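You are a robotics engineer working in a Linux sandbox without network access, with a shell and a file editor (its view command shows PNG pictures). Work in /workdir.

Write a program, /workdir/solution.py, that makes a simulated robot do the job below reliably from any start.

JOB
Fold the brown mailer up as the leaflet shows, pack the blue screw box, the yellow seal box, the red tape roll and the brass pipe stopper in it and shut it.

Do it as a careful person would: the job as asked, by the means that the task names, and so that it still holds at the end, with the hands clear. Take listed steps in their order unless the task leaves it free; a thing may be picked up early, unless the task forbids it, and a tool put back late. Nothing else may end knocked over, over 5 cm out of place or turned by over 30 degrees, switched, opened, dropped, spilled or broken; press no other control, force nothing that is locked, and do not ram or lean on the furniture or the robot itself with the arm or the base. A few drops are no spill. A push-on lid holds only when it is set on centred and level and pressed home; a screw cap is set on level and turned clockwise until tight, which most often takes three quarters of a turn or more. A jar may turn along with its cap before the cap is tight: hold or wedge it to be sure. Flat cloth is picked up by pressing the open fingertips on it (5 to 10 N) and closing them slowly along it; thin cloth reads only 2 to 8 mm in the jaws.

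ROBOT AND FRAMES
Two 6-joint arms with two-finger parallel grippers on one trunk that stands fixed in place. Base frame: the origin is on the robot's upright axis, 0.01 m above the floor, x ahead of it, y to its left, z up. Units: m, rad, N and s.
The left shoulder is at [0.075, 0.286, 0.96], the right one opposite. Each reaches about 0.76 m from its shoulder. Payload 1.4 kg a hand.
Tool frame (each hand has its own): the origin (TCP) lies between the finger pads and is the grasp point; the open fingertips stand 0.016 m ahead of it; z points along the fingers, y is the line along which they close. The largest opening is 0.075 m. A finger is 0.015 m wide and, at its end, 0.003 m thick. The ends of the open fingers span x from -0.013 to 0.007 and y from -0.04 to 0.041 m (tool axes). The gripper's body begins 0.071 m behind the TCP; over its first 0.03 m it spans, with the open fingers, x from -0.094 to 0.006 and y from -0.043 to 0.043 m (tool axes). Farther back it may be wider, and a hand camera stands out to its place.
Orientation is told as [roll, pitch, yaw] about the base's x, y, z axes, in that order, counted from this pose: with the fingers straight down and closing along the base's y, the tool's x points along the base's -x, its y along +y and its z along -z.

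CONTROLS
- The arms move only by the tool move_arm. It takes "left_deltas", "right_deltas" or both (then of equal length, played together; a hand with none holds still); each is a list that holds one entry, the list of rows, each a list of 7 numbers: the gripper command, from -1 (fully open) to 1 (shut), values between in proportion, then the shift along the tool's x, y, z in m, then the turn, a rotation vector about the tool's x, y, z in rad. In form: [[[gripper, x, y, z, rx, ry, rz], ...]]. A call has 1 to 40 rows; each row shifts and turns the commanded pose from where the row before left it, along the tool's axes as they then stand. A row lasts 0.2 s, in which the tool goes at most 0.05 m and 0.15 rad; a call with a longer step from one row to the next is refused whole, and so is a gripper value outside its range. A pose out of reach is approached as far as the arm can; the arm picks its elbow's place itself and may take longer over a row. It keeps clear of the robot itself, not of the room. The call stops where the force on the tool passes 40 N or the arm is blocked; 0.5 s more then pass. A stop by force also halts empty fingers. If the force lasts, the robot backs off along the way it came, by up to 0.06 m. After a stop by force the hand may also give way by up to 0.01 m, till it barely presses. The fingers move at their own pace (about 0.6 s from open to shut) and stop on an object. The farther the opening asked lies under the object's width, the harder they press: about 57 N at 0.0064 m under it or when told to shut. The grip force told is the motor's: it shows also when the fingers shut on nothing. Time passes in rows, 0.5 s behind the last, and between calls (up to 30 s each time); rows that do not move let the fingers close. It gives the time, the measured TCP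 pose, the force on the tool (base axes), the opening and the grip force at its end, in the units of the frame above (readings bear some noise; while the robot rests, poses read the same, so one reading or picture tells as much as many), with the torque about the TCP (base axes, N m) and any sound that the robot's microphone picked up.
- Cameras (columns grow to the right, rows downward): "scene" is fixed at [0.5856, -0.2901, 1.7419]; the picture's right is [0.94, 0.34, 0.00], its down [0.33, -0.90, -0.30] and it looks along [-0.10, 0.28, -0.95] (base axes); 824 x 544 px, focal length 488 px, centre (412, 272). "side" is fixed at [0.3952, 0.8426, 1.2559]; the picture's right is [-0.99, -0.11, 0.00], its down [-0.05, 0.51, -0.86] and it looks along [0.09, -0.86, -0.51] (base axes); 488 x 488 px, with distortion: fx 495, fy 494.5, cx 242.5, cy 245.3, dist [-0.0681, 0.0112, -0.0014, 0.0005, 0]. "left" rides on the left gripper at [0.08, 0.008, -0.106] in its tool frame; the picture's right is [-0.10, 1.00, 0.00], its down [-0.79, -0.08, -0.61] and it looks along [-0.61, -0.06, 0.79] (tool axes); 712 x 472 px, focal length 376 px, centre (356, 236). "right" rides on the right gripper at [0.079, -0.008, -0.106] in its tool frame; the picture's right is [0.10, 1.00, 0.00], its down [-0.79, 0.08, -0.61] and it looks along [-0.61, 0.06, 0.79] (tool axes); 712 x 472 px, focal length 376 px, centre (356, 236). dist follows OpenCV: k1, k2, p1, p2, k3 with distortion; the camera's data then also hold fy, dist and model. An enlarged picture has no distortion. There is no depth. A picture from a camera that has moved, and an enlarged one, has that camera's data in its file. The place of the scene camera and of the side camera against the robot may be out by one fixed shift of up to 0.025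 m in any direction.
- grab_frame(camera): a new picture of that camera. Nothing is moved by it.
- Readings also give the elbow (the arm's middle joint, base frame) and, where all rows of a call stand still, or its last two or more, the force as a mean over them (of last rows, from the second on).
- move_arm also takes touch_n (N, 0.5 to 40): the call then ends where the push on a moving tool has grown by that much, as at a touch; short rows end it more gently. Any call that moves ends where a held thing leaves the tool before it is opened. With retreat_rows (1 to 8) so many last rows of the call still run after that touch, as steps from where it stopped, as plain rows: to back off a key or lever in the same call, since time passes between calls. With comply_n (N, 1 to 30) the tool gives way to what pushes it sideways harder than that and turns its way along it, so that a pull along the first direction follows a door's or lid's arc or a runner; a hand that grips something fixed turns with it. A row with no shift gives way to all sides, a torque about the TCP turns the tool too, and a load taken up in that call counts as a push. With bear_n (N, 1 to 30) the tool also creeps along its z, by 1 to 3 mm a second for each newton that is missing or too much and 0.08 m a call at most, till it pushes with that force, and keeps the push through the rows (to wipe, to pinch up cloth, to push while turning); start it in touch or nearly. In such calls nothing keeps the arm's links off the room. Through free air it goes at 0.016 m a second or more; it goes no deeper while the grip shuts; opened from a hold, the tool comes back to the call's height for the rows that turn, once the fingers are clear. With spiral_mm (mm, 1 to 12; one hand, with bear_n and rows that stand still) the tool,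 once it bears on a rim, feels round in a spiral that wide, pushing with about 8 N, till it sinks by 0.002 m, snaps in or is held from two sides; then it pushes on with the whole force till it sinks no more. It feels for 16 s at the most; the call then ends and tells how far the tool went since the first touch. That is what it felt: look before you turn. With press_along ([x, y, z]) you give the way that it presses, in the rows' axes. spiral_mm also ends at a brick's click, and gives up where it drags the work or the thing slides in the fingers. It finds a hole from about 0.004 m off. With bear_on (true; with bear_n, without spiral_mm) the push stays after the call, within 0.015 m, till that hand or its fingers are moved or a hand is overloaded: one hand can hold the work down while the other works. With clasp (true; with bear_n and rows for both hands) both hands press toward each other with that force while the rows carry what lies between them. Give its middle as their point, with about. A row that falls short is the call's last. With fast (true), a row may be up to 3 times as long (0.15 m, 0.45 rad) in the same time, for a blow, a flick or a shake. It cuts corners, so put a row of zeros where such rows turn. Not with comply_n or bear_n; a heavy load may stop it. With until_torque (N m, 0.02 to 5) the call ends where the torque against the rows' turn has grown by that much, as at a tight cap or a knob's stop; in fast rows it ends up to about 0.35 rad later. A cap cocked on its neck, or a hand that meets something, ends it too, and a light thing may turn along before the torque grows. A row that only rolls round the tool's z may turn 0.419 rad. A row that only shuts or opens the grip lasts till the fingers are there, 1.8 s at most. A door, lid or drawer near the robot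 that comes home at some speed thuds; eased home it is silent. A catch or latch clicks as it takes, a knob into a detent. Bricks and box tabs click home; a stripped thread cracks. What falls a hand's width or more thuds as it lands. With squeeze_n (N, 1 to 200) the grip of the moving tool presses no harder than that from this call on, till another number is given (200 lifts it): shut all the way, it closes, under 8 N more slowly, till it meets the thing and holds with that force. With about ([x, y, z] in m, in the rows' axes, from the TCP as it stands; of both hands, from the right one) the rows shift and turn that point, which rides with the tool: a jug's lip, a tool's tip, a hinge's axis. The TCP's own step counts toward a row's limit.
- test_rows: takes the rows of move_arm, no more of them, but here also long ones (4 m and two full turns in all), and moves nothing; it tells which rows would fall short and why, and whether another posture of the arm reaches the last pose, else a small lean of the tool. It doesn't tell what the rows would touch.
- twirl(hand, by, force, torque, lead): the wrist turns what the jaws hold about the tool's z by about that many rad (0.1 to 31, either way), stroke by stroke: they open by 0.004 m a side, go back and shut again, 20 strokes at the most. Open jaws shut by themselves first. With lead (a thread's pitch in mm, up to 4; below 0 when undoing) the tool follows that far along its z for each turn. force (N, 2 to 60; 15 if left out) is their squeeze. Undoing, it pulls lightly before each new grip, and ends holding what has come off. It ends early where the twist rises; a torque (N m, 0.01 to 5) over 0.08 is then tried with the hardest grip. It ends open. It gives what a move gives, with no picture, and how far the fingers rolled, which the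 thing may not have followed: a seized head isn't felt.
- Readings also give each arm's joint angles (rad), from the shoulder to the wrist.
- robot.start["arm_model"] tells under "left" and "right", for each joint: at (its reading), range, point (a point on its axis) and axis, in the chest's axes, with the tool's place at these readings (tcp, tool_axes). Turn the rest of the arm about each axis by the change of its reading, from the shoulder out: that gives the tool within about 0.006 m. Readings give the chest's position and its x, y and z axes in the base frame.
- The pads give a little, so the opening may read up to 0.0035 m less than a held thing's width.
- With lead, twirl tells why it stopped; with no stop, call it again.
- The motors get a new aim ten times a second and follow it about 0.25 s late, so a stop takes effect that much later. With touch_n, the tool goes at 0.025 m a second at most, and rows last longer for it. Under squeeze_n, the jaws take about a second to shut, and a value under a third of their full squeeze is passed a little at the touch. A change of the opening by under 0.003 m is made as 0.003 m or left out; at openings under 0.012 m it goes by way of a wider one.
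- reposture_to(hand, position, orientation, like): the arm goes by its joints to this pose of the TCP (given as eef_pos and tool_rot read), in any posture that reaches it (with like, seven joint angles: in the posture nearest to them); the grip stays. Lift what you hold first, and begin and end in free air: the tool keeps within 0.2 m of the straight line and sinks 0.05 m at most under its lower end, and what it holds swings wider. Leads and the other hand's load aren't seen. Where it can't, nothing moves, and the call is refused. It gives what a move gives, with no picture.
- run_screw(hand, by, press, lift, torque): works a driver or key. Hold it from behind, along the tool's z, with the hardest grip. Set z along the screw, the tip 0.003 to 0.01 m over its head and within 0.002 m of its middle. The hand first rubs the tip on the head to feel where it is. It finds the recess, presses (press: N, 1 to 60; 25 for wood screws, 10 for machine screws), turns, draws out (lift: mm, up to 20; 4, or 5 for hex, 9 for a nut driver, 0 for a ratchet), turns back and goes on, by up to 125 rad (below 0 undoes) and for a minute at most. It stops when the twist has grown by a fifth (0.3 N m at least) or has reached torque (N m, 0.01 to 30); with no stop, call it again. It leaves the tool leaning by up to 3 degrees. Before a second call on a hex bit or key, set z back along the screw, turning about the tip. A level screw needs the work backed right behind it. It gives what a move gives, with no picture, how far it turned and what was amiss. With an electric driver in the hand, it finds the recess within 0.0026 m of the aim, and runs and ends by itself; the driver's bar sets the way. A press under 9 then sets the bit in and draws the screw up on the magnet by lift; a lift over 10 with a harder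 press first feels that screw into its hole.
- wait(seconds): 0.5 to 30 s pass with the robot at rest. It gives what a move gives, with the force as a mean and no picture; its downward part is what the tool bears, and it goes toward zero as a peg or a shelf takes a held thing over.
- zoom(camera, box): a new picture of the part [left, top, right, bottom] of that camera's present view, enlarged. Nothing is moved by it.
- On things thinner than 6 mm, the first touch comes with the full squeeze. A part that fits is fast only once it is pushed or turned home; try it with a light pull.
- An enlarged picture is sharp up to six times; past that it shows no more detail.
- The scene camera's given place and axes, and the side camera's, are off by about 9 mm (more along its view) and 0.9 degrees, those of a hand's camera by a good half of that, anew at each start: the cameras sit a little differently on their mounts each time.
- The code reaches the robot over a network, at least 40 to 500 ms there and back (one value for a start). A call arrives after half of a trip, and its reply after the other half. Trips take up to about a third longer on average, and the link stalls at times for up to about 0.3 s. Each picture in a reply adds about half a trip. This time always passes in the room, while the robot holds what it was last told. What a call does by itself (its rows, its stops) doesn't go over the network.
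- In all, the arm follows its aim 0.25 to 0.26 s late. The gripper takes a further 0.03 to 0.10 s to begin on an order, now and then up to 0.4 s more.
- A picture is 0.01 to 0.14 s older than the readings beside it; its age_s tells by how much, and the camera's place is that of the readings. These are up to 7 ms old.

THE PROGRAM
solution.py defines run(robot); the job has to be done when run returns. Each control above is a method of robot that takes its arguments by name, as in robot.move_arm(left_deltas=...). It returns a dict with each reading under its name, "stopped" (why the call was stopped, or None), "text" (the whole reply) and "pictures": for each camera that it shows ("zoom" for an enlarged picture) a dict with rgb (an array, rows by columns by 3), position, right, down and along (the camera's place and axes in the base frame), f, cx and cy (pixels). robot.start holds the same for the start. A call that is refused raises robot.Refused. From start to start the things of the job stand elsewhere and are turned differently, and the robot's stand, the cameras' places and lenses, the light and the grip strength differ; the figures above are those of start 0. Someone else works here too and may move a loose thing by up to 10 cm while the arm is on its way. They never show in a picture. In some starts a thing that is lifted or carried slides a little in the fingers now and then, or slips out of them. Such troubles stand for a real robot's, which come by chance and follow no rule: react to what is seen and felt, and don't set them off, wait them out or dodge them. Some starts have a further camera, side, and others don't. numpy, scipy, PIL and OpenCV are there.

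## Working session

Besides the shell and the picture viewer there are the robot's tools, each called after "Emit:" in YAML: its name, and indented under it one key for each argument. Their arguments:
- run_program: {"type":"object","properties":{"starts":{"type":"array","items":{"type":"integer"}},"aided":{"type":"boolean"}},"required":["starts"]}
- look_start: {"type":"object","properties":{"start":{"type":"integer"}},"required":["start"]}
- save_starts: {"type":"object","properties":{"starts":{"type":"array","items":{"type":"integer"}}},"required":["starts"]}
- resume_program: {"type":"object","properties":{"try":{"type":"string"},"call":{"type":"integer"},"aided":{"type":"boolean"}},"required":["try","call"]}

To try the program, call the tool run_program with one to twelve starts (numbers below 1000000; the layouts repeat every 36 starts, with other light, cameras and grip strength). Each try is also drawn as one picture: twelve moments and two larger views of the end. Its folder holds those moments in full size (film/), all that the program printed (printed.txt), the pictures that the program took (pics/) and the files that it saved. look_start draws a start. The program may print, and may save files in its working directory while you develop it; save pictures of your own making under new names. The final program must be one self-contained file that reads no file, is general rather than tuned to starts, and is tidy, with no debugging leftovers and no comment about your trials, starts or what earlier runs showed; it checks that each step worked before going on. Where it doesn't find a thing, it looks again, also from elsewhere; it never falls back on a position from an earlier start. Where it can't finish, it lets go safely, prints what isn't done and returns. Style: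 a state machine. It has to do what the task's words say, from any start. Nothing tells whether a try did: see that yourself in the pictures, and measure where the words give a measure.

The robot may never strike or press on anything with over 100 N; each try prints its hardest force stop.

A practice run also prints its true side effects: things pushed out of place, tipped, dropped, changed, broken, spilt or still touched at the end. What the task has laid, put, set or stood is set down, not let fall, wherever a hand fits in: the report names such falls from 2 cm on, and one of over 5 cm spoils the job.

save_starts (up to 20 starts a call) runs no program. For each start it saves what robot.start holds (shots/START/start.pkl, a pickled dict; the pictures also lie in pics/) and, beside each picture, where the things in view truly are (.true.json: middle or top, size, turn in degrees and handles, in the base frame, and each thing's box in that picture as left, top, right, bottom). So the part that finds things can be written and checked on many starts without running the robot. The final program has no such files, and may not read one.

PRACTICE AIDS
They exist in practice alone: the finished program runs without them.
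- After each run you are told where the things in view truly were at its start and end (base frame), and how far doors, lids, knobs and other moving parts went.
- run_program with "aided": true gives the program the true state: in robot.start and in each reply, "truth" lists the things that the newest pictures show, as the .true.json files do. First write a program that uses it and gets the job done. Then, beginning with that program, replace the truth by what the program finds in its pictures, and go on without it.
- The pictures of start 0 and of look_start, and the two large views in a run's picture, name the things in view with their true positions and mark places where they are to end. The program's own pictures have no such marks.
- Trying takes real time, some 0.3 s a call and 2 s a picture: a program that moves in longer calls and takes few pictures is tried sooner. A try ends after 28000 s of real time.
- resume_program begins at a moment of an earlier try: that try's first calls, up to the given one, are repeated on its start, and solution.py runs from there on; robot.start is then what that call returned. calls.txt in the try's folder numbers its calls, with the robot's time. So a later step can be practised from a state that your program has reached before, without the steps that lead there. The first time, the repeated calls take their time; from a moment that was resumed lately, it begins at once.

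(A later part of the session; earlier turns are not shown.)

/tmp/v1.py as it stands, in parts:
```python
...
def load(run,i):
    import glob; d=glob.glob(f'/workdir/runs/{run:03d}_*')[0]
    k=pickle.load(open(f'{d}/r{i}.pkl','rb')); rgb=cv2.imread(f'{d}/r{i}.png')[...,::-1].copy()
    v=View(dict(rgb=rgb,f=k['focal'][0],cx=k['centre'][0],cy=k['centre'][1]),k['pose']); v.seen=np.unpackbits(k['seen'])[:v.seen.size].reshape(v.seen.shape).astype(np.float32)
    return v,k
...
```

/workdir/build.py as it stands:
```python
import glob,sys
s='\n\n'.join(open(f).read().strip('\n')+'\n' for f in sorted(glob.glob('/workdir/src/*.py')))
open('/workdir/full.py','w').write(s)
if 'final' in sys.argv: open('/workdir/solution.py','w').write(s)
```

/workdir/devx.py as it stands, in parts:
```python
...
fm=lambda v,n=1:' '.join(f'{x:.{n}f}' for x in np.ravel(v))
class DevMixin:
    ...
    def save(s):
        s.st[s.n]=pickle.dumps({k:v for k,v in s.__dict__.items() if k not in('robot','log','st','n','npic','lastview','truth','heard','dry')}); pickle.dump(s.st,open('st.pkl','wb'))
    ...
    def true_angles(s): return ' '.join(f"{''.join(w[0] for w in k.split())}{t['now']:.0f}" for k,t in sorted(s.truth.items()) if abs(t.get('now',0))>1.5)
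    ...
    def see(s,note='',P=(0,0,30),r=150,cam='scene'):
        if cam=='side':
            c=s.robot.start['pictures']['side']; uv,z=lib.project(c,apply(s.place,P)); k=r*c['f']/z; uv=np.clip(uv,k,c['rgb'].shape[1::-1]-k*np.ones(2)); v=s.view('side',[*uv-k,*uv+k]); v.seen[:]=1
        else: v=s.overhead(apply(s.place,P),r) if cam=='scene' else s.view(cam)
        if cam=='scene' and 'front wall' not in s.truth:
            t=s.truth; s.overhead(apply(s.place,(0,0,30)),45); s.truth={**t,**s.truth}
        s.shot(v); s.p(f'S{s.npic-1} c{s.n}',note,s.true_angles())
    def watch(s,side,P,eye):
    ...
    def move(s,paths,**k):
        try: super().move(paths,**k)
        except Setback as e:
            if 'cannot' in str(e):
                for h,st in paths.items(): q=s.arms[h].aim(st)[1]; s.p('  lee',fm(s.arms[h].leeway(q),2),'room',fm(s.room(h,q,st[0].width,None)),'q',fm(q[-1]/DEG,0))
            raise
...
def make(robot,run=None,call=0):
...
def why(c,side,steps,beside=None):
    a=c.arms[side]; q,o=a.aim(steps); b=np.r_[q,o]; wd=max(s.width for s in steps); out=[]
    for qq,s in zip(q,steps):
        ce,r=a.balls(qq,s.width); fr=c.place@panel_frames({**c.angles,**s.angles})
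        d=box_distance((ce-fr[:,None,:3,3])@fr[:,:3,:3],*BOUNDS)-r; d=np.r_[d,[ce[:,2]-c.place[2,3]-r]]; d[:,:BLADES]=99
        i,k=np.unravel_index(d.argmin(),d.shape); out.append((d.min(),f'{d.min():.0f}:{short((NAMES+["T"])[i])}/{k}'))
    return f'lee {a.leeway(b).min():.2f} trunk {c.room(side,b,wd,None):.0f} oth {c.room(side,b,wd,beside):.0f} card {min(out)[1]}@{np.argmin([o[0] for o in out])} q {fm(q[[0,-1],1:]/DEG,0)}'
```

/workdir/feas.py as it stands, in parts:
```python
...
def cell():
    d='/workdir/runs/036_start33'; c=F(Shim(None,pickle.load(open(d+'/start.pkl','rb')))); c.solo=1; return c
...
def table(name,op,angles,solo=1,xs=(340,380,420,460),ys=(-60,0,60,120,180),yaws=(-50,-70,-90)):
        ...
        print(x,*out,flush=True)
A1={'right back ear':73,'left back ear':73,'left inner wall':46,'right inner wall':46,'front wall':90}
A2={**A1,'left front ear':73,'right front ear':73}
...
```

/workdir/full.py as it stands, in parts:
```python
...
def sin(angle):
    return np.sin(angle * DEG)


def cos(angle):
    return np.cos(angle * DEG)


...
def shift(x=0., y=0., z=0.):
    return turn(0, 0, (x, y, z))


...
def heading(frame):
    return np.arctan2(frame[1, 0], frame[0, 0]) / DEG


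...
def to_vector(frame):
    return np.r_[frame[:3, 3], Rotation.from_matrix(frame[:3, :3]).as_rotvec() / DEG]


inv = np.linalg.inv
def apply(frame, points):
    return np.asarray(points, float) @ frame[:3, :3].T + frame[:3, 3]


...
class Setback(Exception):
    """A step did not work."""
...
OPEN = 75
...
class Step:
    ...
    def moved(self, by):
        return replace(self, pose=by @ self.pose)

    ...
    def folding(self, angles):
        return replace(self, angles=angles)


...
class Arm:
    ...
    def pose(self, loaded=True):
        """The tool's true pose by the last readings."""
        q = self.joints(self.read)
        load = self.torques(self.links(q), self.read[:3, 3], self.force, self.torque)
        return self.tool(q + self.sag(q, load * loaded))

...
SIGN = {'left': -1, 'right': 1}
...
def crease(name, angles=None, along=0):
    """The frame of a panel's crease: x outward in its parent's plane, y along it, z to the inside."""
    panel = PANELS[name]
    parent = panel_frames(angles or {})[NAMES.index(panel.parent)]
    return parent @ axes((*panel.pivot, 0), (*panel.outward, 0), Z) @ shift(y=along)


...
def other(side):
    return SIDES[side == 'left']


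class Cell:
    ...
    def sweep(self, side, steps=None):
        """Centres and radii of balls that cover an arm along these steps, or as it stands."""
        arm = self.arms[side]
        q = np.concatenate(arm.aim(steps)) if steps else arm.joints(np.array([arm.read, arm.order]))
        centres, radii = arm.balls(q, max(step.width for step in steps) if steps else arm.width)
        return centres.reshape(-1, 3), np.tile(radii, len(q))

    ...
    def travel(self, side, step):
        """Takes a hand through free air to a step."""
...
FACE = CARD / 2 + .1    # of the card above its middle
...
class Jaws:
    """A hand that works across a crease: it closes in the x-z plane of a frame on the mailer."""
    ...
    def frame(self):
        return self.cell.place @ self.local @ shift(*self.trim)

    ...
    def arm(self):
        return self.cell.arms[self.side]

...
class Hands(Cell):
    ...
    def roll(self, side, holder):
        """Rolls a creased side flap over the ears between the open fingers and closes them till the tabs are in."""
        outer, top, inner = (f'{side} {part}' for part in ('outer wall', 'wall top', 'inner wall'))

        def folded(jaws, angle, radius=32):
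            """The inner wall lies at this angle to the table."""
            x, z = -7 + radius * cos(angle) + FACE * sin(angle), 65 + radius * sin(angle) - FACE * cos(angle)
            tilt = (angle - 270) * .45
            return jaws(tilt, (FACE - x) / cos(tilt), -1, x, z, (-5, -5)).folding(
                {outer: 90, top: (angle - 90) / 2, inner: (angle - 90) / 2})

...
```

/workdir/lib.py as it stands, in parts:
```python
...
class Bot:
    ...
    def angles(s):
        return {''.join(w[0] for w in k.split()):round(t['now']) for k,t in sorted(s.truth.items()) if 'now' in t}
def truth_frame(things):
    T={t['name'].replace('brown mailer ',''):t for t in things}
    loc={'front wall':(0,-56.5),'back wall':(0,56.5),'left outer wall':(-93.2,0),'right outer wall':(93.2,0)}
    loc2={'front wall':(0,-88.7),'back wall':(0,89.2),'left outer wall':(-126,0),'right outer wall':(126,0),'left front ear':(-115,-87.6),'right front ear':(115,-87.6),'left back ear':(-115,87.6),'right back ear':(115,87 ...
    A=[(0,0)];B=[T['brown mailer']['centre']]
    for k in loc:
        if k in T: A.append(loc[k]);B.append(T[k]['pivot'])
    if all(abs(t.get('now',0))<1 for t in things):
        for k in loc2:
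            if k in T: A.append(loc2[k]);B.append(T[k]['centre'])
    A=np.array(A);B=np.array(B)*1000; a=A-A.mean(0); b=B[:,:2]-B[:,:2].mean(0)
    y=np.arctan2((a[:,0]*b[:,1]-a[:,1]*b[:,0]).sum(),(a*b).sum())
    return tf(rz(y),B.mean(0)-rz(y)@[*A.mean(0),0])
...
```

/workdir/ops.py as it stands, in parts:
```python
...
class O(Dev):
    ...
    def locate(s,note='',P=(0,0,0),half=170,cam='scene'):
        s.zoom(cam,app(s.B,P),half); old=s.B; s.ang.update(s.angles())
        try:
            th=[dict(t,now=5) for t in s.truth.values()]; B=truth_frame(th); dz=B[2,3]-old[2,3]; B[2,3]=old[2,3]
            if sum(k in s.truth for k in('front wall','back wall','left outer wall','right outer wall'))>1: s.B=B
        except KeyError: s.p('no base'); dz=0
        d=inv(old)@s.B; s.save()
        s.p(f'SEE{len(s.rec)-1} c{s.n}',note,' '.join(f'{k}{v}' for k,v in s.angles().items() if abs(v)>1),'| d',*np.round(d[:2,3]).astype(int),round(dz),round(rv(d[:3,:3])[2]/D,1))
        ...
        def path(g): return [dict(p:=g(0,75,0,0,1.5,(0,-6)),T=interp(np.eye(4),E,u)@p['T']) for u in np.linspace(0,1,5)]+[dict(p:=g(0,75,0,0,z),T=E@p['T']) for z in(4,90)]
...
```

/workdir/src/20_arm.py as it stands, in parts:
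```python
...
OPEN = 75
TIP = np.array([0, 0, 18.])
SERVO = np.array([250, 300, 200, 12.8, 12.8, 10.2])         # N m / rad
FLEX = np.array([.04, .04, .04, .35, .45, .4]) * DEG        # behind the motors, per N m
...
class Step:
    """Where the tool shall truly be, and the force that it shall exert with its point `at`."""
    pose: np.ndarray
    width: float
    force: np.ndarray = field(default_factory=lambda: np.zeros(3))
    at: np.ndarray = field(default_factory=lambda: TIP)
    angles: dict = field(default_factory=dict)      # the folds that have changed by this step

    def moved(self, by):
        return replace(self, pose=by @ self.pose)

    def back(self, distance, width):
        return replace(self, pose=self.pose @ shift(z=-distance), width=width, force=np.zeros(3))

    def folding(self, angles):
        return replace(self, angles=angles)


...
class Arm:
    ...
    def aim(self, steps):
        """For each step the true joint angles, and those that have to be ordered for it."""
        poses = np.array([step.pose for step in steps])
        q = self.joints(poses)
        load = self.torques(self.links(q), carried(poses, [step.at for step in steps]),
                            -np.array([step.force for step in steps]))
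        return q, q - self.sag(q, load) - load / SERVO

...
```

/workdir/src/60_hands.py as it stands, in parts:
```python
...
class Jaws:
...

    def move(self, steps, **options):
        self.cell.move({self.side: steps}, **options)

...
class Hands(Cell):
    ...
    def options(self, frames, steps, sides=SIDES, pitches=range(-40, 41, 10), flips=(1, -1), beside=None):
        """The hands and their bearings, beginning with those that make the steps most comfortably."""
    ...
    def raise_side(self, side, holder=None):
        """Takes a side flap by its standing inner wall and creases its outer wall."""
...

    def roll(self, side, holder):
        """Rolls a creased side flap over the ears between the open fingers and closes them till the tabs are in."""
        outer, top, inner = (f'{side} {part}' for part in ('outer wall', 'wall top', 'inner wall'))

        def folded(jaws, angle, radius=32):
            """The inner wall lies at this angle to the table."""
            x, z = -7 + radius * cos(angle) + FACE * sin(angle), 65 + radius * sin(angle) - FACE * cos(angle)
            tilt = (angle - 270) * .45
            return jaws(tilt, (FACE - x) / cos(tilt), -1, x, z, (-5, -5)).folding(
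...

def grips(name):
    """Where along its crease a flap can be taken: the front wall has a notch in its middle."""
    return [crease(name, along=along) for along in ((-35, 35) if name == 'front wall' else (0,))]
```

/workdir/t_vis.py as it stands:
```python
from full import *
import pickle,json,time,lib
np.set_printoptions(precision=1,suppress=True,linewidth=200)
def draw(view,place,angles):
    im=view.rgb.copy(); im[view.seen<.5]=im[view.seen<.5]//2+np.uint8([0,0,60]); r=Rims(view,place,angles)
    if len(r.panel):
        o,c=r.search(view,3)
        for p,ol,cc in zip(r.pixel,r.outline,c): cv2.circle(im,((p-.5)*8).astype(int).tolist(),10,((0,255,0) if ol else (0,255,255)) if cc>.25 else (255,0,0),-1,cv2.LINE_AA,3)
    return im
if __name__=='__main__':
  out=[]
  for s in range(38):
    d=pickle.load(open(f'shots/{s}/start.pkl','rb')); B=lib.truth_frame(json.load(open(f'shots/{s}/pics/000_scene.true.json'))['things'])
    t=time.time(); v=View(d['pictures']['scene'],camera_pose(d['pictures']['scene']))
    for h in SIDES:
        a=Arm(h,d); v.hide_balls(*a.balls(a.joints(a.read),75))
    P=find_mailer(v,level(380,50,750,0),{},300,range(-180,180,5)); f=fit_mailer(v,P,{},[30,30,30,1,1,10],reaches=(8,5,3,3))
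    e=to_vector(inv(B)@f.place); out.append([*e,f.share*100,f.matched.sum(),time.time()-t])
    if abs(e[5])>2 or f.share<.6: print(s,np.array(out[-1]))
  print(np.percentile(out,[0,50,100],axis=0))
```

View /workdir/pics/m.png

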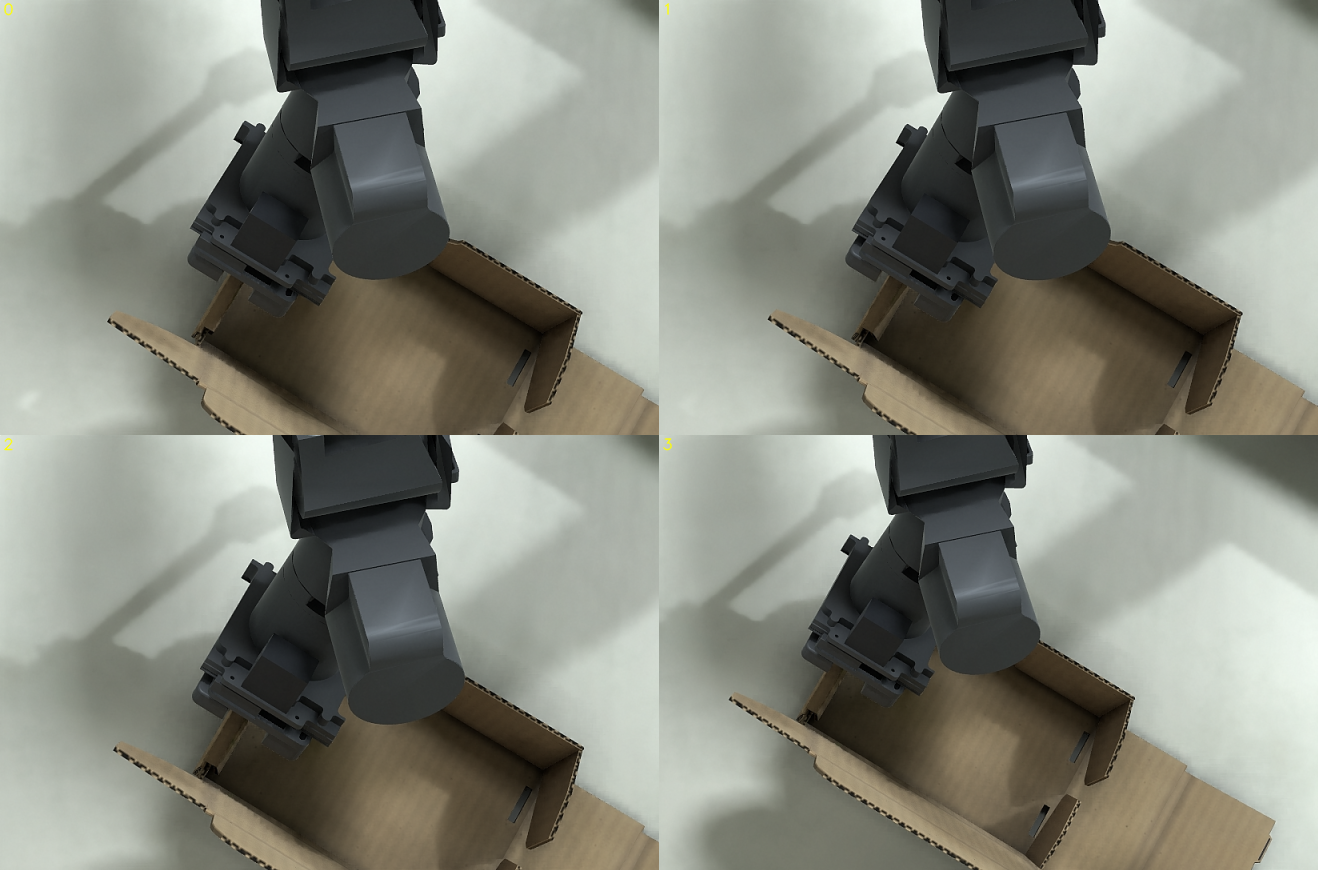

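View /workdir/runs/054_start33/film.png

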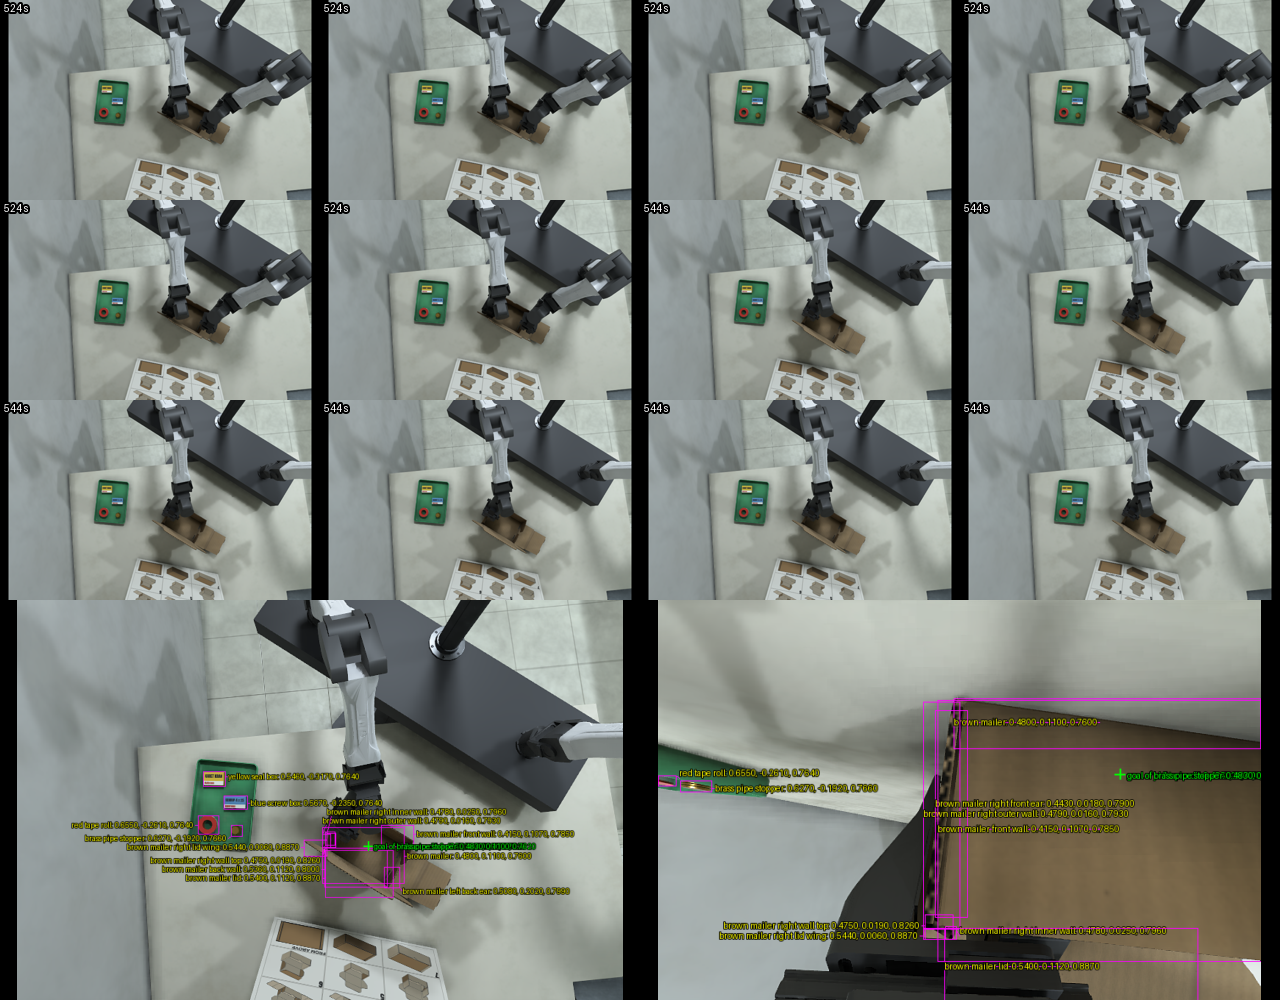

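```bash
cd /workdir && python3 - <<'E'
import re
p='src/20_arm.py'; s=open(p).read()
s=s.replace('''    """Where the tool shall truly be, and the force that it shall exert with its point `at`."""''','''    """Where the tool shall truly be, the force that it shall exert with its point `at`, and a torque in N m."""''')
s=s.replace('''# the folds that have changed by this step
''','''# the folds that have changed by this step
    torque: np.ndarray = field(default_factory=lambda: np.zeros(3))
''')
s=s.replace('''                            -np.array([step.force for step in steps]))''','''                            -np.array([step.force for step in steps]), -np.array([step.torque for step in steps]))''')
open(p,'w').write(s)
E
cat > solution.py <<'E'
import sys; sys.path.insert(0,'/workdir')
from devx import *
def run(robot):
    c=make(robot,53,209); c.verbose=1
    j=Jaws(c,'right',crease('right outer wall',along=0),-1,25)
    see=lambda n:c.see(n+' M '+fm(c.arms['right'].torque@c.place[:3,:3],1),(60,0,30),130)
    try:
        c.angles.update({'right outer wall':90,'right wall top':90,'right inner wall':90})
        j.move([j(0,12,0,-3.5,14,y=5)]*2+[j(0,12,0,-3.5,29,y=3)])
        j.move([j(0,9,0,-3.5,29,(0,0),0,y=3)]*3); see('clamp')
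        for t in (4,10,15,20):
            s=replace(j(t,9+33*sin(t),-1,-8,29-t/5,(0,-16),0,y=3),torque=j.frame[:3,1]*-2.2)
            c.p(why(c,'right',[s]))
            j.move([s]*2,spin=3); see(f'{t}')
            if 'click' in c.heard: break
        j.move([j(0,9,0,-3.5,28,(0,-8),0,y=3)]*2); see('back')
        j.move([j(0,40,0,-3.5,29,y=3)]*3); see('open')
    except Setback as e: c.p('SETBACK',e); c.see()
    c.save()
E
python3 build.py; python3 dry.py
```

```text
lee 0.74 trunk 76 oth 76 card 5:l/20@0 q 46 82 36 110 39 46 82 36 110 39
lee 0.63 trunk 78 oth 78 card 5:l/20@0 q 50 74 43 114 40 50 74 43 114 40
lee 0.53 trunk 81 oth 81 card 5:l/20@0 q 54 68 50 118 40 54 68 50 118 40
lee 0.42 trunk 79 oth 79 card 5:l/20@0 q 59 60 57 121 41 59 60 57 121 41
dry ok 217 0
```

Emit:
resume_program:
  try: "053_start33"
  call: 209
  aided: true

```text
start 33: the program ran to its end; ended at 548 s after 15 calls; force stops 0; side effects: order box right side is still touched; order box right inner is still touched; picture: runs/055_start33/film.png
truly, at the start (base frame, m): brown mailer middle [0.355, 0.037, 0.753], turned -67.0 degrees; blue screw box middle [0.567, -0.235, 0.764], turned 122.0 degrees; brown mailer inside top [0.359, 0.039, 0.755], turned -67.0 degrees; yellow seal box middle [0.546, -0.317, 0.764], turned 122.0 degrees; red tape roll middle [0.655, -0.261, 0.764], turned 118.0 degrees; brass pipe stopper middle [0.627, -0.192, 0.766], turned 118.0 degrees; brown mailer front wall middle [0.274, 0.002, 0.753], turned to 0.0 degrees (shut 90.0, open 0.0); brown mailer left front ear middle [0.23, 0.109, 0.753], turned to -0.0 degrees (shut 90.0, open 0.0); brown mailer left outer wall middle [0.306, 0.153, 0.753], turned to -0.0 degrees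 (shut 90.0, open 0.0); brown mailer left wall top middle [0.292, 0.186, 0.753], turned to 0.0 degrees (shut 90.0, open 0.0); brown mailer right front ear middle [0.32, -0.103, 0.753], turned to -0.0 degrees (shut 90.0, open 0.0); brown mailer back wall middle [0.438, 0.072, 0.753], turned to -0.0 degrees (shut 90.0, open 0.0); brown mailer left inner wall middle [0.279, 0.219, 0.753], turned to 0.0 degrees (shut 90.0, open 0.0); brown mailer left back ear middle [0.391, 0.177, 0.753], turned to 0.0 degrees (shut 90.0, open 0.0); brown mailer right outer wall middle [0.405, -0.079, 0.753], turned to -0.0 degrees (shut 90.0, open 0.0); brown mailer right inner wall middle [0.432, -0.145, 0.753], turned to 0.0 degrees (shut 90.0, open 0.0)
truly, at the end (base frame, m): brown mailer middle [0.427, 0.089, 0.767], turned -88.0 degrees; blue screw box middle [0.567, -0.235, 0.764], turned 122.0 degrees; yellow seal box middle [0.546, -0.317, 0.764], turned 122.0 degrees; red tape roll middle [0.655, -0.261, 0.764], turned 118.0 degrees; brass pipe stopper middle [0.627, -0.192, 0.766], turned 118.0 degrees; brown mailer right inner wall middle [0.437, 0.017, 0.809], turned to 104.5 degrees (shut 90.0, open 0.0); brown mailer right outer wall middle [0.436, -0.003, 0.801], turned to 89.1 degrees (shut 90.0, open 0.0); brown mailer right front ear middle [0.401, -0.001, 0.809], turned to 89.3 degrees (shut 90.0, open 0.0); brown mailer right wall top middle [0.443, -0.001, 0.835], turned to 46.4 degrees (shut 90.0, open 0.0); brown mailer right back ear middle [0.475, 0.001, 0.796], turned to 89.3 degrees (shut 90.0, open 0.0); brown mailer front wall middle [0.373, 0.088, 0.81], turned to 82.3 degrees (shut 90.0, open 0.0); brown mailer back wall middle [0.495, 0.092, 0.785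], turned to 77.2 degrees (shut 90.0, open 0.0); brown mailer right lid wing middle [0.537, -0.011, 0.866], turned to 0.1 degrees (shut 90.0, open 0.0); brown mailer lid middle [0.533, 0.095, 0.864], turned to -2.7 degrees (shut 90.0, open 0.0); brown mailer left front ear middle [0.395, 0.184, 0.806], turned to 77.6 degrees (shut 90.0, open 0.0); brown mailer left back ear middle [0.469, 0.183, 0.793], turned to 86.5 degrees (shut 90.0, open 0.0)
truly, parts that move: brown mailer front wall turns from 90 (shut) to 0 (open) degrees: 0 at the start, 0 to 82.3 on the way, 82.3 at the end; brown mailer left front ear turns from 90 (shut) to 0 (open) degrees: -0 at the start, -0 to 77.6 on the way, 77.6 at the end; brown mailer left outer wall turns from 90 (shut) to 0 (open) degrees: -0 at the start, -0.1 to 0.2 on the way, -0.1 at the end; brown mailer left wall top turns from 90 (shut) to 0 (open) degrees: 0 at the start, 0 to 0 on the way, 0 at the end; brown mailer right front ear turns from 90 (shut) to 0 (open) degrees: -0 at the start, -0 to 90.1 on the way, 89.3 at the end; brown mailer back wall turns from 90 (shut) to 0 (open) degrees: -0 at the start, -0 to 88.1 on the way, 77.2 at the end; brown mailer left inner wall turns from 90 (shut) to 0 (open) degrees: 0 at the start, 0 to 0 on the way, 0 at the end; brown mailer left back ear turns from 90 (shut) to 0 (open) degrees: 0 at the start, 0 to 86.5 on the way, 86.5 at the end
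```

```bash
cd /workdir && ./lg
```

```text
 c210 run in -6.6 2.1 28.1 out 4.0 28.1 a0.2 w10.6 F -0 1 -2
 c211 run in -6.5 1.0 28.5 out 1.9 28.5 a-0.0 w8.4 F -1 1 -0
S0 c212 clamp M -0.0 -0.0 0.0 bw81 fw82 lbe86 lfe78 l-3 rbe90 rfe90 riw121 row90 rwt59
lee 0.74 trunk 76 oth 76 card 5:l/20@0 q 46 82 36 110 39 46 82 36 110 39
 c213 run in 8.8 -4.1 21.0 out 18.2 22.2 a7.2 w9.5 F 1 2 14
S1 c214 4 M -0.1 2.5 -0.1 bw81 fw82 lbe86 lfe78 l-3 rbe90 rfe90 riw117 row90 rwt63
lee 0.63 trunk 78 oth 78 card 5:l/20@0 q 50 74 43 114 40 50 74 43 114 40
 c215 run in 3.8 -2.8 25.9 out 15.3 28.3 a11.7 w11.8 F 5 -2 20
S2 c216 10 M 0.7 3.4 0.2 bw81 fw82 lbe86 lfe78 l-3 rbe90 rfe90 riw115 row90 rwt64
lee 0.53 trunk 81 oth 81 card 5:l/20@0 q 54 68 50 118 40 54 68 50 118 40
 c217 run in 4.5 -2.7 26.9 out 20.1 31.7 a17.2 w16.3 F 7 -4 22
S3 c218 15 M 1.1 3.6 0.4 bw82 fw82 lbe86 lfe78 l-3 rbe90 rfe90 riw113 row90 rwt67
lee 0.42 trunk 79 oth 79 card 5:l/20@0 q 59 60 57 121 41 59 60 57 121 41
 c219 run in 4.2 -3.6 31.6 out 21.0 38.4 a22.0 w18.2 F 9 -5 25
S4 c220 20 M 1.1 4.1 0.6 bw82 fw82 lbe86 l-3 rbe90 rfe90 riw112 row90 rwt68
 c221 run in 2.5 -12.5 17.0 out 10.9 17.3 a1.8 w8.4 F -1 1 -2
S5 c222 back M -0.0 -0.0 -0.0 bw82 fw82 lbe86 lfe78 l-3 rbe90 rfe90 riw121 row90 rwt59
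 c223 run in -20.8 2.1 30.7 out 17.6 30.9 a0.3 w38.4 F 2 0 -0
S6 c224 open M 0.0 0.0 -0.0 bw77 fw82 lbe86 lfe78 l-3 rbe89 rfe89 riw104 row89 rwt46
```

```bash
cd /workdir && tail -32 runs/047_start33/log.txt | cut -c1-170; python3 - <<'E'
import pickle,glob,sys
sys.path.insert(0,'.')
from devx import *
for r in ('047','051','053'):
  for i in range(30):
    try: d=pickle.load(open(f'runs/{r}_start33/r{i}.pkl','rb'))
    except: break
    t=d['truth'].get('brown mailer'); print(r,i,fm(to_vector(d['place']),0),t and (t.get('middle'),t.get('turn'),t.get('turned')))
E
```

```text
== right 164
pair right -1 90 90 -58 23 ease 0.22 | left 1 -40 -125 5 0 ease 0.10 |
V7 c171 0.57/146 d 2 1 1 1 | fw84 lbe90 lfe82 liw23 rfe-8 riw24
V8 c176 0.66/330 d -1 -1 1 -1 rfe=83/12 fw=87/99 | fw85 lbe90 lfe82 liw23 rbe92 rfe82
== 177
choose left 1 43 -90 75 14 ease 0.17
 c180 raise_back in -23.4 -5.2 29.5 out 20.3 29.7 a0.3 w43.7 F 0 2 1
 c181 raise_back in -1.6 -7.7 27.2 out 0.7 27.2 a0.2 w2.3 F 0 -3 1
 c182 raise_back in -4.8 28.8 40.7 out -2.5 40.7 a-0.3 w2.3 F -1 -5 9
S9 c183 up bw87 fw85 lbe89 lfe82 liw23 l-3 rbe92
 c184 raise_back in -3.3 28.2 40.2 out -1.0 40.2 a-0.1 w2.3 F -1 -11 16
== 184
raise -1 30 0.20175681356645256
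 c186 pinch in 24.6 0.7 22.5 out 55.2 8.2 a-25.0 w33.8 F 0 -0 1
 c187 pinch in 18.2 0.7 40.1 out 20.6 39.0 a-24.7 w2.7 F -0 -1 1
 c188 pinch in 19.4 1.9 40.4 out 21.5 39.5 a-24.6 w2.3 F 1 0 2
 c189 raise_side in -79.3 0.2 116.4 out -77.1 116.9 a11.0 w2.3 F 5 -3 -1
S10 c191 raised bw88 lbe90 lfe82 riw12 row90 rwt-2
 c192 raise_side in -48.7 -19.5 139.1 out 25.5 129.1 a-7.7 w74.9 F -0 2 1
V11 c193 0.64/182 d 2 2 -2 1 row=44/14 riw=30/48 | bw88 lbe89 lfe82 liw23 riw28
== 193
roll -1 25 0.22427497331668017
 c195 roll in -7.4 -2.8 87.7 out 49.6 39.2 a-40.4 w74.9 F 1 -1 1
S12 c197 roll lbe89 lfe82 rbe92 rfe89 riw30 row89 rwt3
 c198 roll in -40.2 -4.4 67.4 out 0.2 32.7 a-40.6 w53.2 F 3 -1 4
S13 c200 roll lbe90 lfe82 rbe93 rfe91 riw64 row90 rwt35
 c201 roll in -31.0 -7.9 40.7 out -0.8 30.6 a-18.5 w31.9 F 5 -3 4
S14 c203 roll lbe91 lfe82 rbe92 rfe90 riw108 row90 rwt35
 c204 roll in -14.0 -9.4 31.6 out -3.0 31.3 a-1.5 w11.0 F 3 -2 2
S15 c206 roll lbe91 lfe82 rbe90 rfe90 riw123 row90 rwt53
 c207 roll in -12.3 -5.4 32.5 out -3.9 32.3 a-1.4 w8.4 F -3 -1 19
S16 c209 rolled lbe91 lfe82 rbe90 rfe90 riw122 row90 rwt58
047 0 381 95 755 -0 0 -47 (None, None, None)
047 1 381 95 755 -0 0 -47 (None, None, None)
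047 2 392 114 755 0 0 -46 (None, None, None)
047 3 392 114 755 0 0 -46 (None, None, None)
047 4 418 105 755 0 0 -90 (None, None, None)
047 5 418 105 755 0 0 -90 (None, None, None)
047 6 418 105 755 0 0 -90 (None, None, None)
047 7 418 106 754 0 0 -89 (None, None, None)
047 8 418 104 755 0 0 -88 (None, None, None)
047 9 417 105 755 -0 0 -90 (None, None, None)
047 10 417 105 755 -0 0 -90 (None, None, None)
047 11 417 105 755 -0 0 -90 (None, None, None)
047 12 419 103 753 -0 0 -88 (None, None, None)
047 13 419 103 753 -0 0 -88 (None, None, None)
047 14 419 103 753 -0 0 -88 (None, None, None)
047 15 419 103 753 -0 0 -88 (None, None, None)
047 16 419 103 753 -0 0 -88 (None, None, None)
051 0 419 103 753 -0 0 -88 (None, None, None)
051 1 419 103 753 -0 0 -88 (None, None, None)
051 2 419 103 753 -0 0 -88 (None, None, None)
051 3 419 103 753 -0 0 -88 (None, None, None)
051 4 419 103 753 -0 0 -88 (None, None, None)
051 5 419 103 753 -0 0 -88 (None, None, None)
053 0 419 103 753 -0 0 -88 (None, None, None)
053 1 419 103 753 -0 0 -88 (None, None, None)
053 2 419 103 753 -0 0 -88 (None, None, None)
053 3 419 103 753 -0 0 -88 (None, None, None)
```

```bash
cd /workdir && python3 - <<'E'
import pickle,glob,sys
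sys.path.insert(0,'.')
from devx import *
d=pickle.load(open(f'runs/047_start33/r16.pkl','rb')); print(d['truth']['brown mailer']); print(d['truth']['right wall top'])
for r in ('047','051','052','053','054'):
  o=[]
  for i in range(8 if r=='047' else 0,30):
    try: d=pickle.load(open(f'runs/{r}_start33/r{i}.pkl','rb'))
    except: break
    t=d['truth'].get('brown mailer')
    if t: o.append(f"{i}:"+fm(np.array([v for k,v in t.items() if isinstance(v,list) and len(v)==3][0])*1000,0))
  print(r,*o,sep=' | ')
E
```

```text
{'name': 'brown mailer', 'centre': [0.423, 0.106, 0.753], 'size': [0.186, 0.113, 0.003], 'yaw': -90.0, 'tilt': 0, 'foot_top_z': [0.752, 0.755]}
{'name': 'brown mailer right wall top', 'centre': [0.423, 0.016, 0.82], 'moves': 'turns', 'axis': [-1.0, 0.0, 0.0], 'pivot': [0.423, 0.013, 0.818], 'now': 58.0, 'shut_open': [90.0, 0.0]}
047 | 8:424 105 753 | 9:425 103 753 | 10:425 105 754 | 11:425 104 753 | 12:425 104 753 | 13:425 105 753 | 14:424 106 753 | 15:423 107 753 | 16:423 106 753
051 | 0:435 102 753 | 1:435 102 753 | 2:435 102 753 | 3:435 102 753 | 4:435 102 753 | 5:435 102 753
052 | 0:429 104 754
053 | 0:437 120 753 | 1:443 144 753 | 2:445 153 753 | 3:445 153 753
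054 | 0:474 105 759 | 1:474 106 760 | 2:474 106 760 | 3:480 110 760
```

```bash
cd /workdir && python3 - <<'E'
p='devx.py'; s=open(p).read()
s=s.replace('''s.p(f'S{s.npic-1} c{s.n}',note,s.true_angles())''','''s.p(f'S{s.npic-1} c{s.n}',note,s.true_angles(),s.true_place())
    def true_place(s):
        t=s.truth.get('brown mailer')
        return '@'+fm(apply(inv(s.place),np.array(t['centre'])*1000),0)+f" y{t['yaw']-heading(s.place):.0f} t{t['tilt']}" if t else \'\'''')
open(p,'w').write(s)
E
cat > solution.py <<'E'
import sys; sys.path.insert(0,'/workdir')
from devx import *
def run(robot):
    c=make(robot,47,193); c.verbose=1
    side='right'; outer, top, inner = (f'{side} {part}' for part in ('outer wall', 'wall top', 'inner wall'))
    j=Jaws(c,'right',crease(outer,along=30),-1,42)
    see=lambda n:c.see(n+' M '+fm(c.arms['right'].torque@c.place[:3,:3],1)+' palm '+fm(palm()),(60,0,30),130)
    PALM=np.array([7,0,-66.])
    palm=lambda:apply(inv(j.frame)@j.arm.pose(),PALM)
    def pr(tilt,w,z,f,y,x=-3.5,fx=0):
        s=j(tilt,w,0,0,0); d=apply(j.frame,(x,y,z))-apply(s.pose,PALM)
        return replace(s.moved(shift(*d)),at=PALM,force=j.frame[:3,:3]@[fx,0,-f])
    def folded(jaws, angle, radius=32):
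        x, z = -7 + radius * cos(angle) + FACE * sin(angle), 67 + radius * sin(angle) - FACE * cos(angle)
        tilt = (angle - 270) * .45
        return jaws(tilt, (FACE - x) / cos(tilt), -1, x, z, (-5, -12)).folding({outer: 90, top: (angle - 90) / 2, inner: (angle - 90) / 2})
    path=[j(-40, OPEN, -1, 90, 90),
          j(-40, OPEN, -1, 40, 88, (-2, 0)).folding({outer: 60, inner: 40}),
          j(-40, OPEN, -1, -5, 85, (-3, -2)).folding({outer: 75, top: 20, inner: 50}),
          j(-40, 50, -1, -20, 78, (-4, -6)).folding({outer: 85, top: 30, inner: 55}),
          *(folded(j, angle,18+(angle-180)/6) for angle in range(180, 271, 10))]
    try:
        c.p(why(c,'right',path,c.sweep('left')))
        c.travel('right',path[0])
        for a, b in ((1, 5), (5, 10), (10, 14)):
            j.move(path[a:b], pace=6, spin=3); see('roll')
        c.angles.update(path[-1].angles)
        y=palm()[1]
        c.p(why(c,'right',[pr(0,10,70,10,y)],c.sweep('left')))
        j.move([pr(0,10,76,6,y),pr(0,10,70,10,y)],pace=5,spin=3); see('land')
        x,y,z=palm()
        j.move([pr(0,10,z,20,y,x)]+[pr(0,15,z,20,y,x)]*3); see('opened')
        j.move([pr(3,15,z-1,28,y,x-1)]*2); see('28')
        j.move([pr(0,10,z-1,28,y,x-1)]*3); see('shut')
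        j.move([pr(0,40,z+5,0,y,x)]*3); see('open')
    except Setback as e: c.p('SETBACK',e); c.see()
    c.save()
E
python3 dry.py
```

```text
lee 0.65 trunk 78 oth 37 card 12:rlw/21@10 q 22 138 -33 72 38 40 99 9 118 36
lee 1.03 trunk 77 oth 43 card 2:row/17@0 q 40 104 3 119 38 40 104 3 119 38
dry ok 202 0
```

Emit:
resume_program:
  try: "047_start33"
  call: 193
  aided: true

```text
start 33: the program ran to its end; ended at 533 s after 26 calls; force stops 0; side effects: order box left back ear is still touched; picture: runs/056_start33/film.png
truly, at the start (base frame, m): brown mailer middle [0.355, 0.037, 0.753], turned -67.0 degrees; blue screw box middle [0.567, -0.235, 0.764], turned 122.0 degrees; brown mailer inside top [0.359, 0.039, 0.755], turned -67.0 degrees; yellow seal box middle [0.546, -0.317, 0.764], turned 122.0 degrees; red tape roll middle [0.655, -0.261, 0.764], turned 118.0 degrees; brass pipe stopper middle [0.627, -0.192, 0.766], turned 118.0 degrees; brown mailer front wall middle [0.274, 0.002, 0.753], turned to 0.0 degrees (shut 90.0, open 0.0); brown mailer left front ear middle [0.23, 0.109, 0.753], turned to -0.0 degrees (shut 90.0, open 0.0); brown mailer left outer wall middle [0.306, 0.153, 0.753], turned to -0.0 degrees (shut 90.0, open 0.0); brown mailer left wall top middle [0.292, 0.186, 0.753], turned to 0.0 degrees (shut 90.0, open 0.0); brown mailer right front ear middle [0.32, -0.103, 0.753], turned to -0.0 degrees (shut 90.0, open 0.0); brown mailer back wall middle [0.438, 0.072, 0.753], turned to -0.0 degrees (shut 90.0, open 0.0); brown mailer left inner wall middle [0.279, 0.219, 0.753], turned to 0.0 degrees (shut 90.0, open 0.0); brown mailer left back ear middle [0.391, 0.177, 0.753], turned to 0.0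 degrees (shut 90.0, open 0.0); brown mailer right outer wall middle [0.405, -0.079, 0.753], turned to -0.0 degrees (shut 90.0, open 0.0); brown mailer right inner wall middle [0.432, -0.145, 0.753], turned to 0.0 degrees (shut 90.0, open 0.0)
truly, at the end (base frame, m): brown mailer middle [0.426, 0.104, 0.753], turned -87.0 degrees; blue screw box middle [0.567, -0.235, 0.764], turned 122.0 degrees; brown mailer inside top [0.43, 0.104, 0.755], turned -87.0 degrees; yellow seal box middle [0.546, -0.317, 0.764], turned 122.0 degrees; red tape roll middle [0.655, -0.261, 0.764], turned 118.0 degrees; brass pipe stopper middle [0.627, -0.192, 0.766], turned 118.0 degrees; brown mailer right inner wall middle [0.43, 0.018, 0.788], turned to 100.0 degrees (shut 90.0, open 0.0); brown mailer right outer wall middle [0.43, 0.011, 0.786], turned to 89.6 degrees (shut 90.0, open 0.0); brown mailer left back ear middle [0.454, 0.196, 0.785], turned to 87.7 degrees (shut 90.0, open 0.0); brown mailer right front ear middle [0.397, 0.013, 0.786], turned to 89.5 degrees (shut 90.0, open 0.0); brown mailer right wall top middle [0.43, 0.014, 0.819], turned to 79.2 degrees (shut 90.0, open 0.0); brown mailer right back ear middle [0.463, 0.016, 0.785], turned to 89.5 degrees (shut 90.0, open 0.0); brown mailer left front ear middle [0.388, 0.196, 0.786], turned to 81.6 degrees (shut 90.0, open 0.0); brown mailer left outer wall middle [0.42, 0.23, 0.754], turned to 0.3 degrees (shut 90.0, open 0.0); brown mailer left wall top middle [0.418, 0.266, 0.754], turned to 0.3 degrees (shut 90.0, open 0.0); brown mailer left lid wing middle [0.484, 0.213, 0.873], turned to 0.1 degrees (shut 90.0, open 0.0)
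truly, parts that move: brown mailer front wall turns from 90 (shut) to 0 (open) degrees: 0 at the start, 0 to 146.9 on the way, 83.2 at the end; brown mailer left front ear turns from 90 (shut) to 0 (open) degrees: -0 at the start, -22.7 to 160.2 on the way, 81.6 at the end; brown mailer left outer wall turns from 90 (shut) to 0 (open) degrees: -0 at the start, -0 to 0.5 on the way, 0.3 at the end; brown mailer left wall top turns from 90 (shut) to 0 (open) degrees: 0 at the start, 0 to 0.3 on the way, 0.3 at the end; brown mailer right front ear turns from 90 (shut) to 0 (open) degrees: -0 at the start, -22.7 to 160 on the way, 89.5 at the end; brown mailer back wall turns from 90 (shut) to 0 (open) degrees: -0 at the start, -0 to 89.8 on the way, 87.9 at the end; brown mailer left inner wall turns from 90 (shut) to 0 (open) degrees: 0 at the start, 0 to 23.3 on the way, 23 at the end; brown mailer left back ear turns from 90 (shut) to 0 (open) degrees: 0 at the start, 0 to 90.4 on the way, 87.7 at the end
```

```bash
cd /workdir && ./lg
```

```text
lee 0.65 trunk 78 oth 37 card 12:rlw/21@10 q 22 138 -33 72 38 40 99 9 118 36
 c195 run in -23.2 -19.3 52.2 out 4.4 30.2 a-38.5 w35.3 F -3 2 5
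S0 c197 roll M 0.0 0.1 0.0 palm 28.4 -75.5 90.3 lbe90 lfe82 rbe92 rfe89 riw69 row88 rwt74 @-0 6 -0 y-1 t0
 c198 run in -25.1 -32.6 26.1 out 1.4 18.0 a-17.0 w27.7 F -1 0 0
S1 c200 roll M 0.0 0.0 0.0 palm 8.4 -84.1 84.3 lbe90 lfe82 rbe91 rfe89 riw79 row89 rwt80 @-0 6 -0 y-1 t0
 c201 run in -8.8 -30.8 17.7 out 1.5 17.6 a-0.6 w10.3 F 4 -5 8
S2 c203 roll M -0.0 0.0 -0.2 palm -1.6 -83.2 82.5 lbe90 lfe82 rbe90 rfe90 riw110 row90 rwt69 @-1 6 -0 y-1 t0
lee 1.03 trunk 76 oth 43 card 2:riw/16@0 q 40 105 3 119 38 40 105 3 119 38
  c204 STOP stopped in row 1 (right hand): the held thing left the tool; the commanded pose is now the measured one
 c205 run in -9.4 -23.9 14.5 out -0.3 14.5 a-0.1 w9.1 F 0 -3 17
S3 c207 land M -0.5 -0.1 0.1 palm -4.2 -85.1 71.3 lbe88 lfe82 rbe90 rfe90 riw106 row90 rwt74 @-0 7 -0 y1 t0
 c208 run in -12.9 -25.4 11.6 out 2.3 11.6 a-0.3 w15.2 F 0 1 22
S4 c210 opened M -1.0 -0.1 0.0 palm -4.5 -86.0 69.0 lbe88 lfe82 rbe90 rfe90 riw102 row90 rwt78 @-0 7 -0 y1 t0
 c211 run in -11.1 -28.1 7.3 out 4.5 8.0 a2.5 w15.6 F -0 1 31
S5 c213 28 M -1.4 -0.0 0.0 palm -5.2 -88.4 65.3 lbe88 lfe82 rbe90 rfe90 riw99 row90 rwt80 @-0 7 -0 y1 t0
  c214 heard click, click
  c214 !! heard: click, click
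 c214 run in -12.0 -30.0 7.1 out -1.7 7.1 a0.2 w10.3 F -0 0 30
S6 c216 shut M -1.6 0.2 0.2 palm -5.1 -89.6 65.4 lbe88 lfe82 rbe90 rfe90 riw100 row90 rwt80 @-0 7 -0 y1 t0
 c217 run in -26.6 -27.6 17.0 out 13.7 17.0 a0.0 w40.3 F -1 0 -1
S7 c219 open M -0.0 0.0 -0.0 palm -6.0 -87.5 75.0 lbe88 lfe82 rbe90 rfe90 riw100 row90 rwt79 @-0 7 -0 y1 t0
```

```bash
cd /workdir
python3 - <<'E'
p='src/60_hands.py'; s=open(p).read()
a=s.index('    def roll(self'); b=s.index('def grips(')
s=s[:a]+'''    def roll(self, side):
        """Rolls a creased side flap over the ears between the open fingers and presses its tabs home with the palm."""
        outer, top, inner = (f'{side} {part}' for part in ('outer wall', 'wall top', 'inner wall'))

        def folded(jaws, angle, radius, tilt):
            """The inner wall lies at this angle to the table."""
            x, z = -7 + radius * cos(angle) + FACE * sin(angle), 67 + radius * sin(angle) - FACE * cos(angle)
            return jaws(tilt, (FACE - x) / cos(tilt), -1, x, z, (-4, -4)).folding(
                {outer: 90, top: (angle - 90) / 2, inner: (angle - 90) / 2})

        def steps(jaws):
            return [jaws(-40, OPEN, -1, 90, 90),
                    jaws(-40, OPEN, -1, 40, 88, (-2, 0)).folding({outer: 60, inner: 40}),
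                    jaws(-40, OPEN, -1, -5, 84, (-3, -2)).folding({outer: 75, top: 20, inner: 50}),
                    jaws(-40, 50, -1, -18, 76, (-4, -4)).folding({outer: 85, top: 30, inner: 55}),
                    *(folded(jaws, *stage) for stage in ((190, 16, -40), (210, 19, -40), (230, 24, -36), (240, 34, -26),
                                                         (250, 44, -17), (260, 48, -8), (270, 51, 0)))]
        jaws = self.options([crease(outer, along=SIGN[side] * 30)], steps, [side],
                            [SIGN[side] * pitch for pitch in (39, 42, 45)], beside=self.sweep(other(side)))[0]
        self.p('roll', jaws.flip, jaws.pitch, jaws.ease)
        path = steps(jaws)
        self.travel(side, path[0])
        for a, b in ((1, 4), (4, 7), (7, 11)):
            jaws.move(path[a:b], pace=6, spin=3)
            self.see('roll', (SIGN[side] * 60, 0, 30), 130)
        self.angles.update(path[-1].angles)
        self.heard, palm = '', jaws.palm()
        jaws.move([jaws.palming(0, 10, (-3.5, palm[1], z), push) for z, push in ((76, 4), (70, 10))], pace=5, spin=3)
        palm = jaws.palm()
        self.see(f'land {palm}', (SIGN[side] * 60, 0, 30), 130)
        for push, width in ((24, 15), (28, 15), (30, 18), (30, 13)):
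            jaws.move([jaws.palming(0, 10, palm, 20)] + [jaws.palming(0, width, palm, 20)] * 2
                      + [jaws.palming(2, width, palm - [1, 0, 1], push)] * 2
                      + [jaws.palming(0, 9, palm - [1, 0, 1], push)] * 3)
            self.see(f'press {jaws.palm()}', (SIGN[side] * 60, 0, 30), 130)
            if self.heard.count('click') >= 2:
                break
        else:
            raise Setback('the tabs did not click home')
        jaws.move([jaws.palming(0, 0, palm, 15)])
        return jaws


'''+s[b:]
s=s.replace('''    def move(self, steps, **options):
        self.cell.move''','''    def palming(self, tilt, width, point, push):
        """The step with the edge of the palm pressing down on a point."""
        step = self(tilt, width, 0, 0, 0, (0, -push))
        return replace(step.moved(shift(*apply(self.frame, point) - apply(step.pose, PALM))), at=PALM)

    def palm(self):
        return apply(inv(self.frame) @ self.arm.pose(), PALM)

    def move(self, steps, **options):
        self.cell.move''')
open(p,'w').write(s)
p='src/20_arm.py'; s=open(p).read()
s=s.replace('''TIP = np.array([0, 0, 18.])
''','''TIP = np.array([0, 0, 17.2])
PALM = np.array([7, 0, -66.])
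''')
open(p,'w').write(s)
E
cat > solution.py <<'E'
import sys; sys.path.insert(0,'/workdir')
from devx import *
np.set_printoptions(precision=1,suppress=True)
def run(robot):
    c=make(robot,47,193); c.verbose=1
    try:
        c.roll('right'); c.p('==',c.n)
        l=c.arms['left']; s=Step(l.pose(),40); c.move({'left':[s,s,s.moved(shift(z=80))]})
        c.raise_side('left','right'); c.p('==',c.n)
        c.roll('left'); c.p('==',c.n)
    except Setback as e: c.p('SETBACK',e); c.see()
    c.save()
E
python3 build.py; python3 dry.py
```

```text
roll -1 42 0.11688981642411064
SETBACK the tabs did not click home
dry ok 202 0
```

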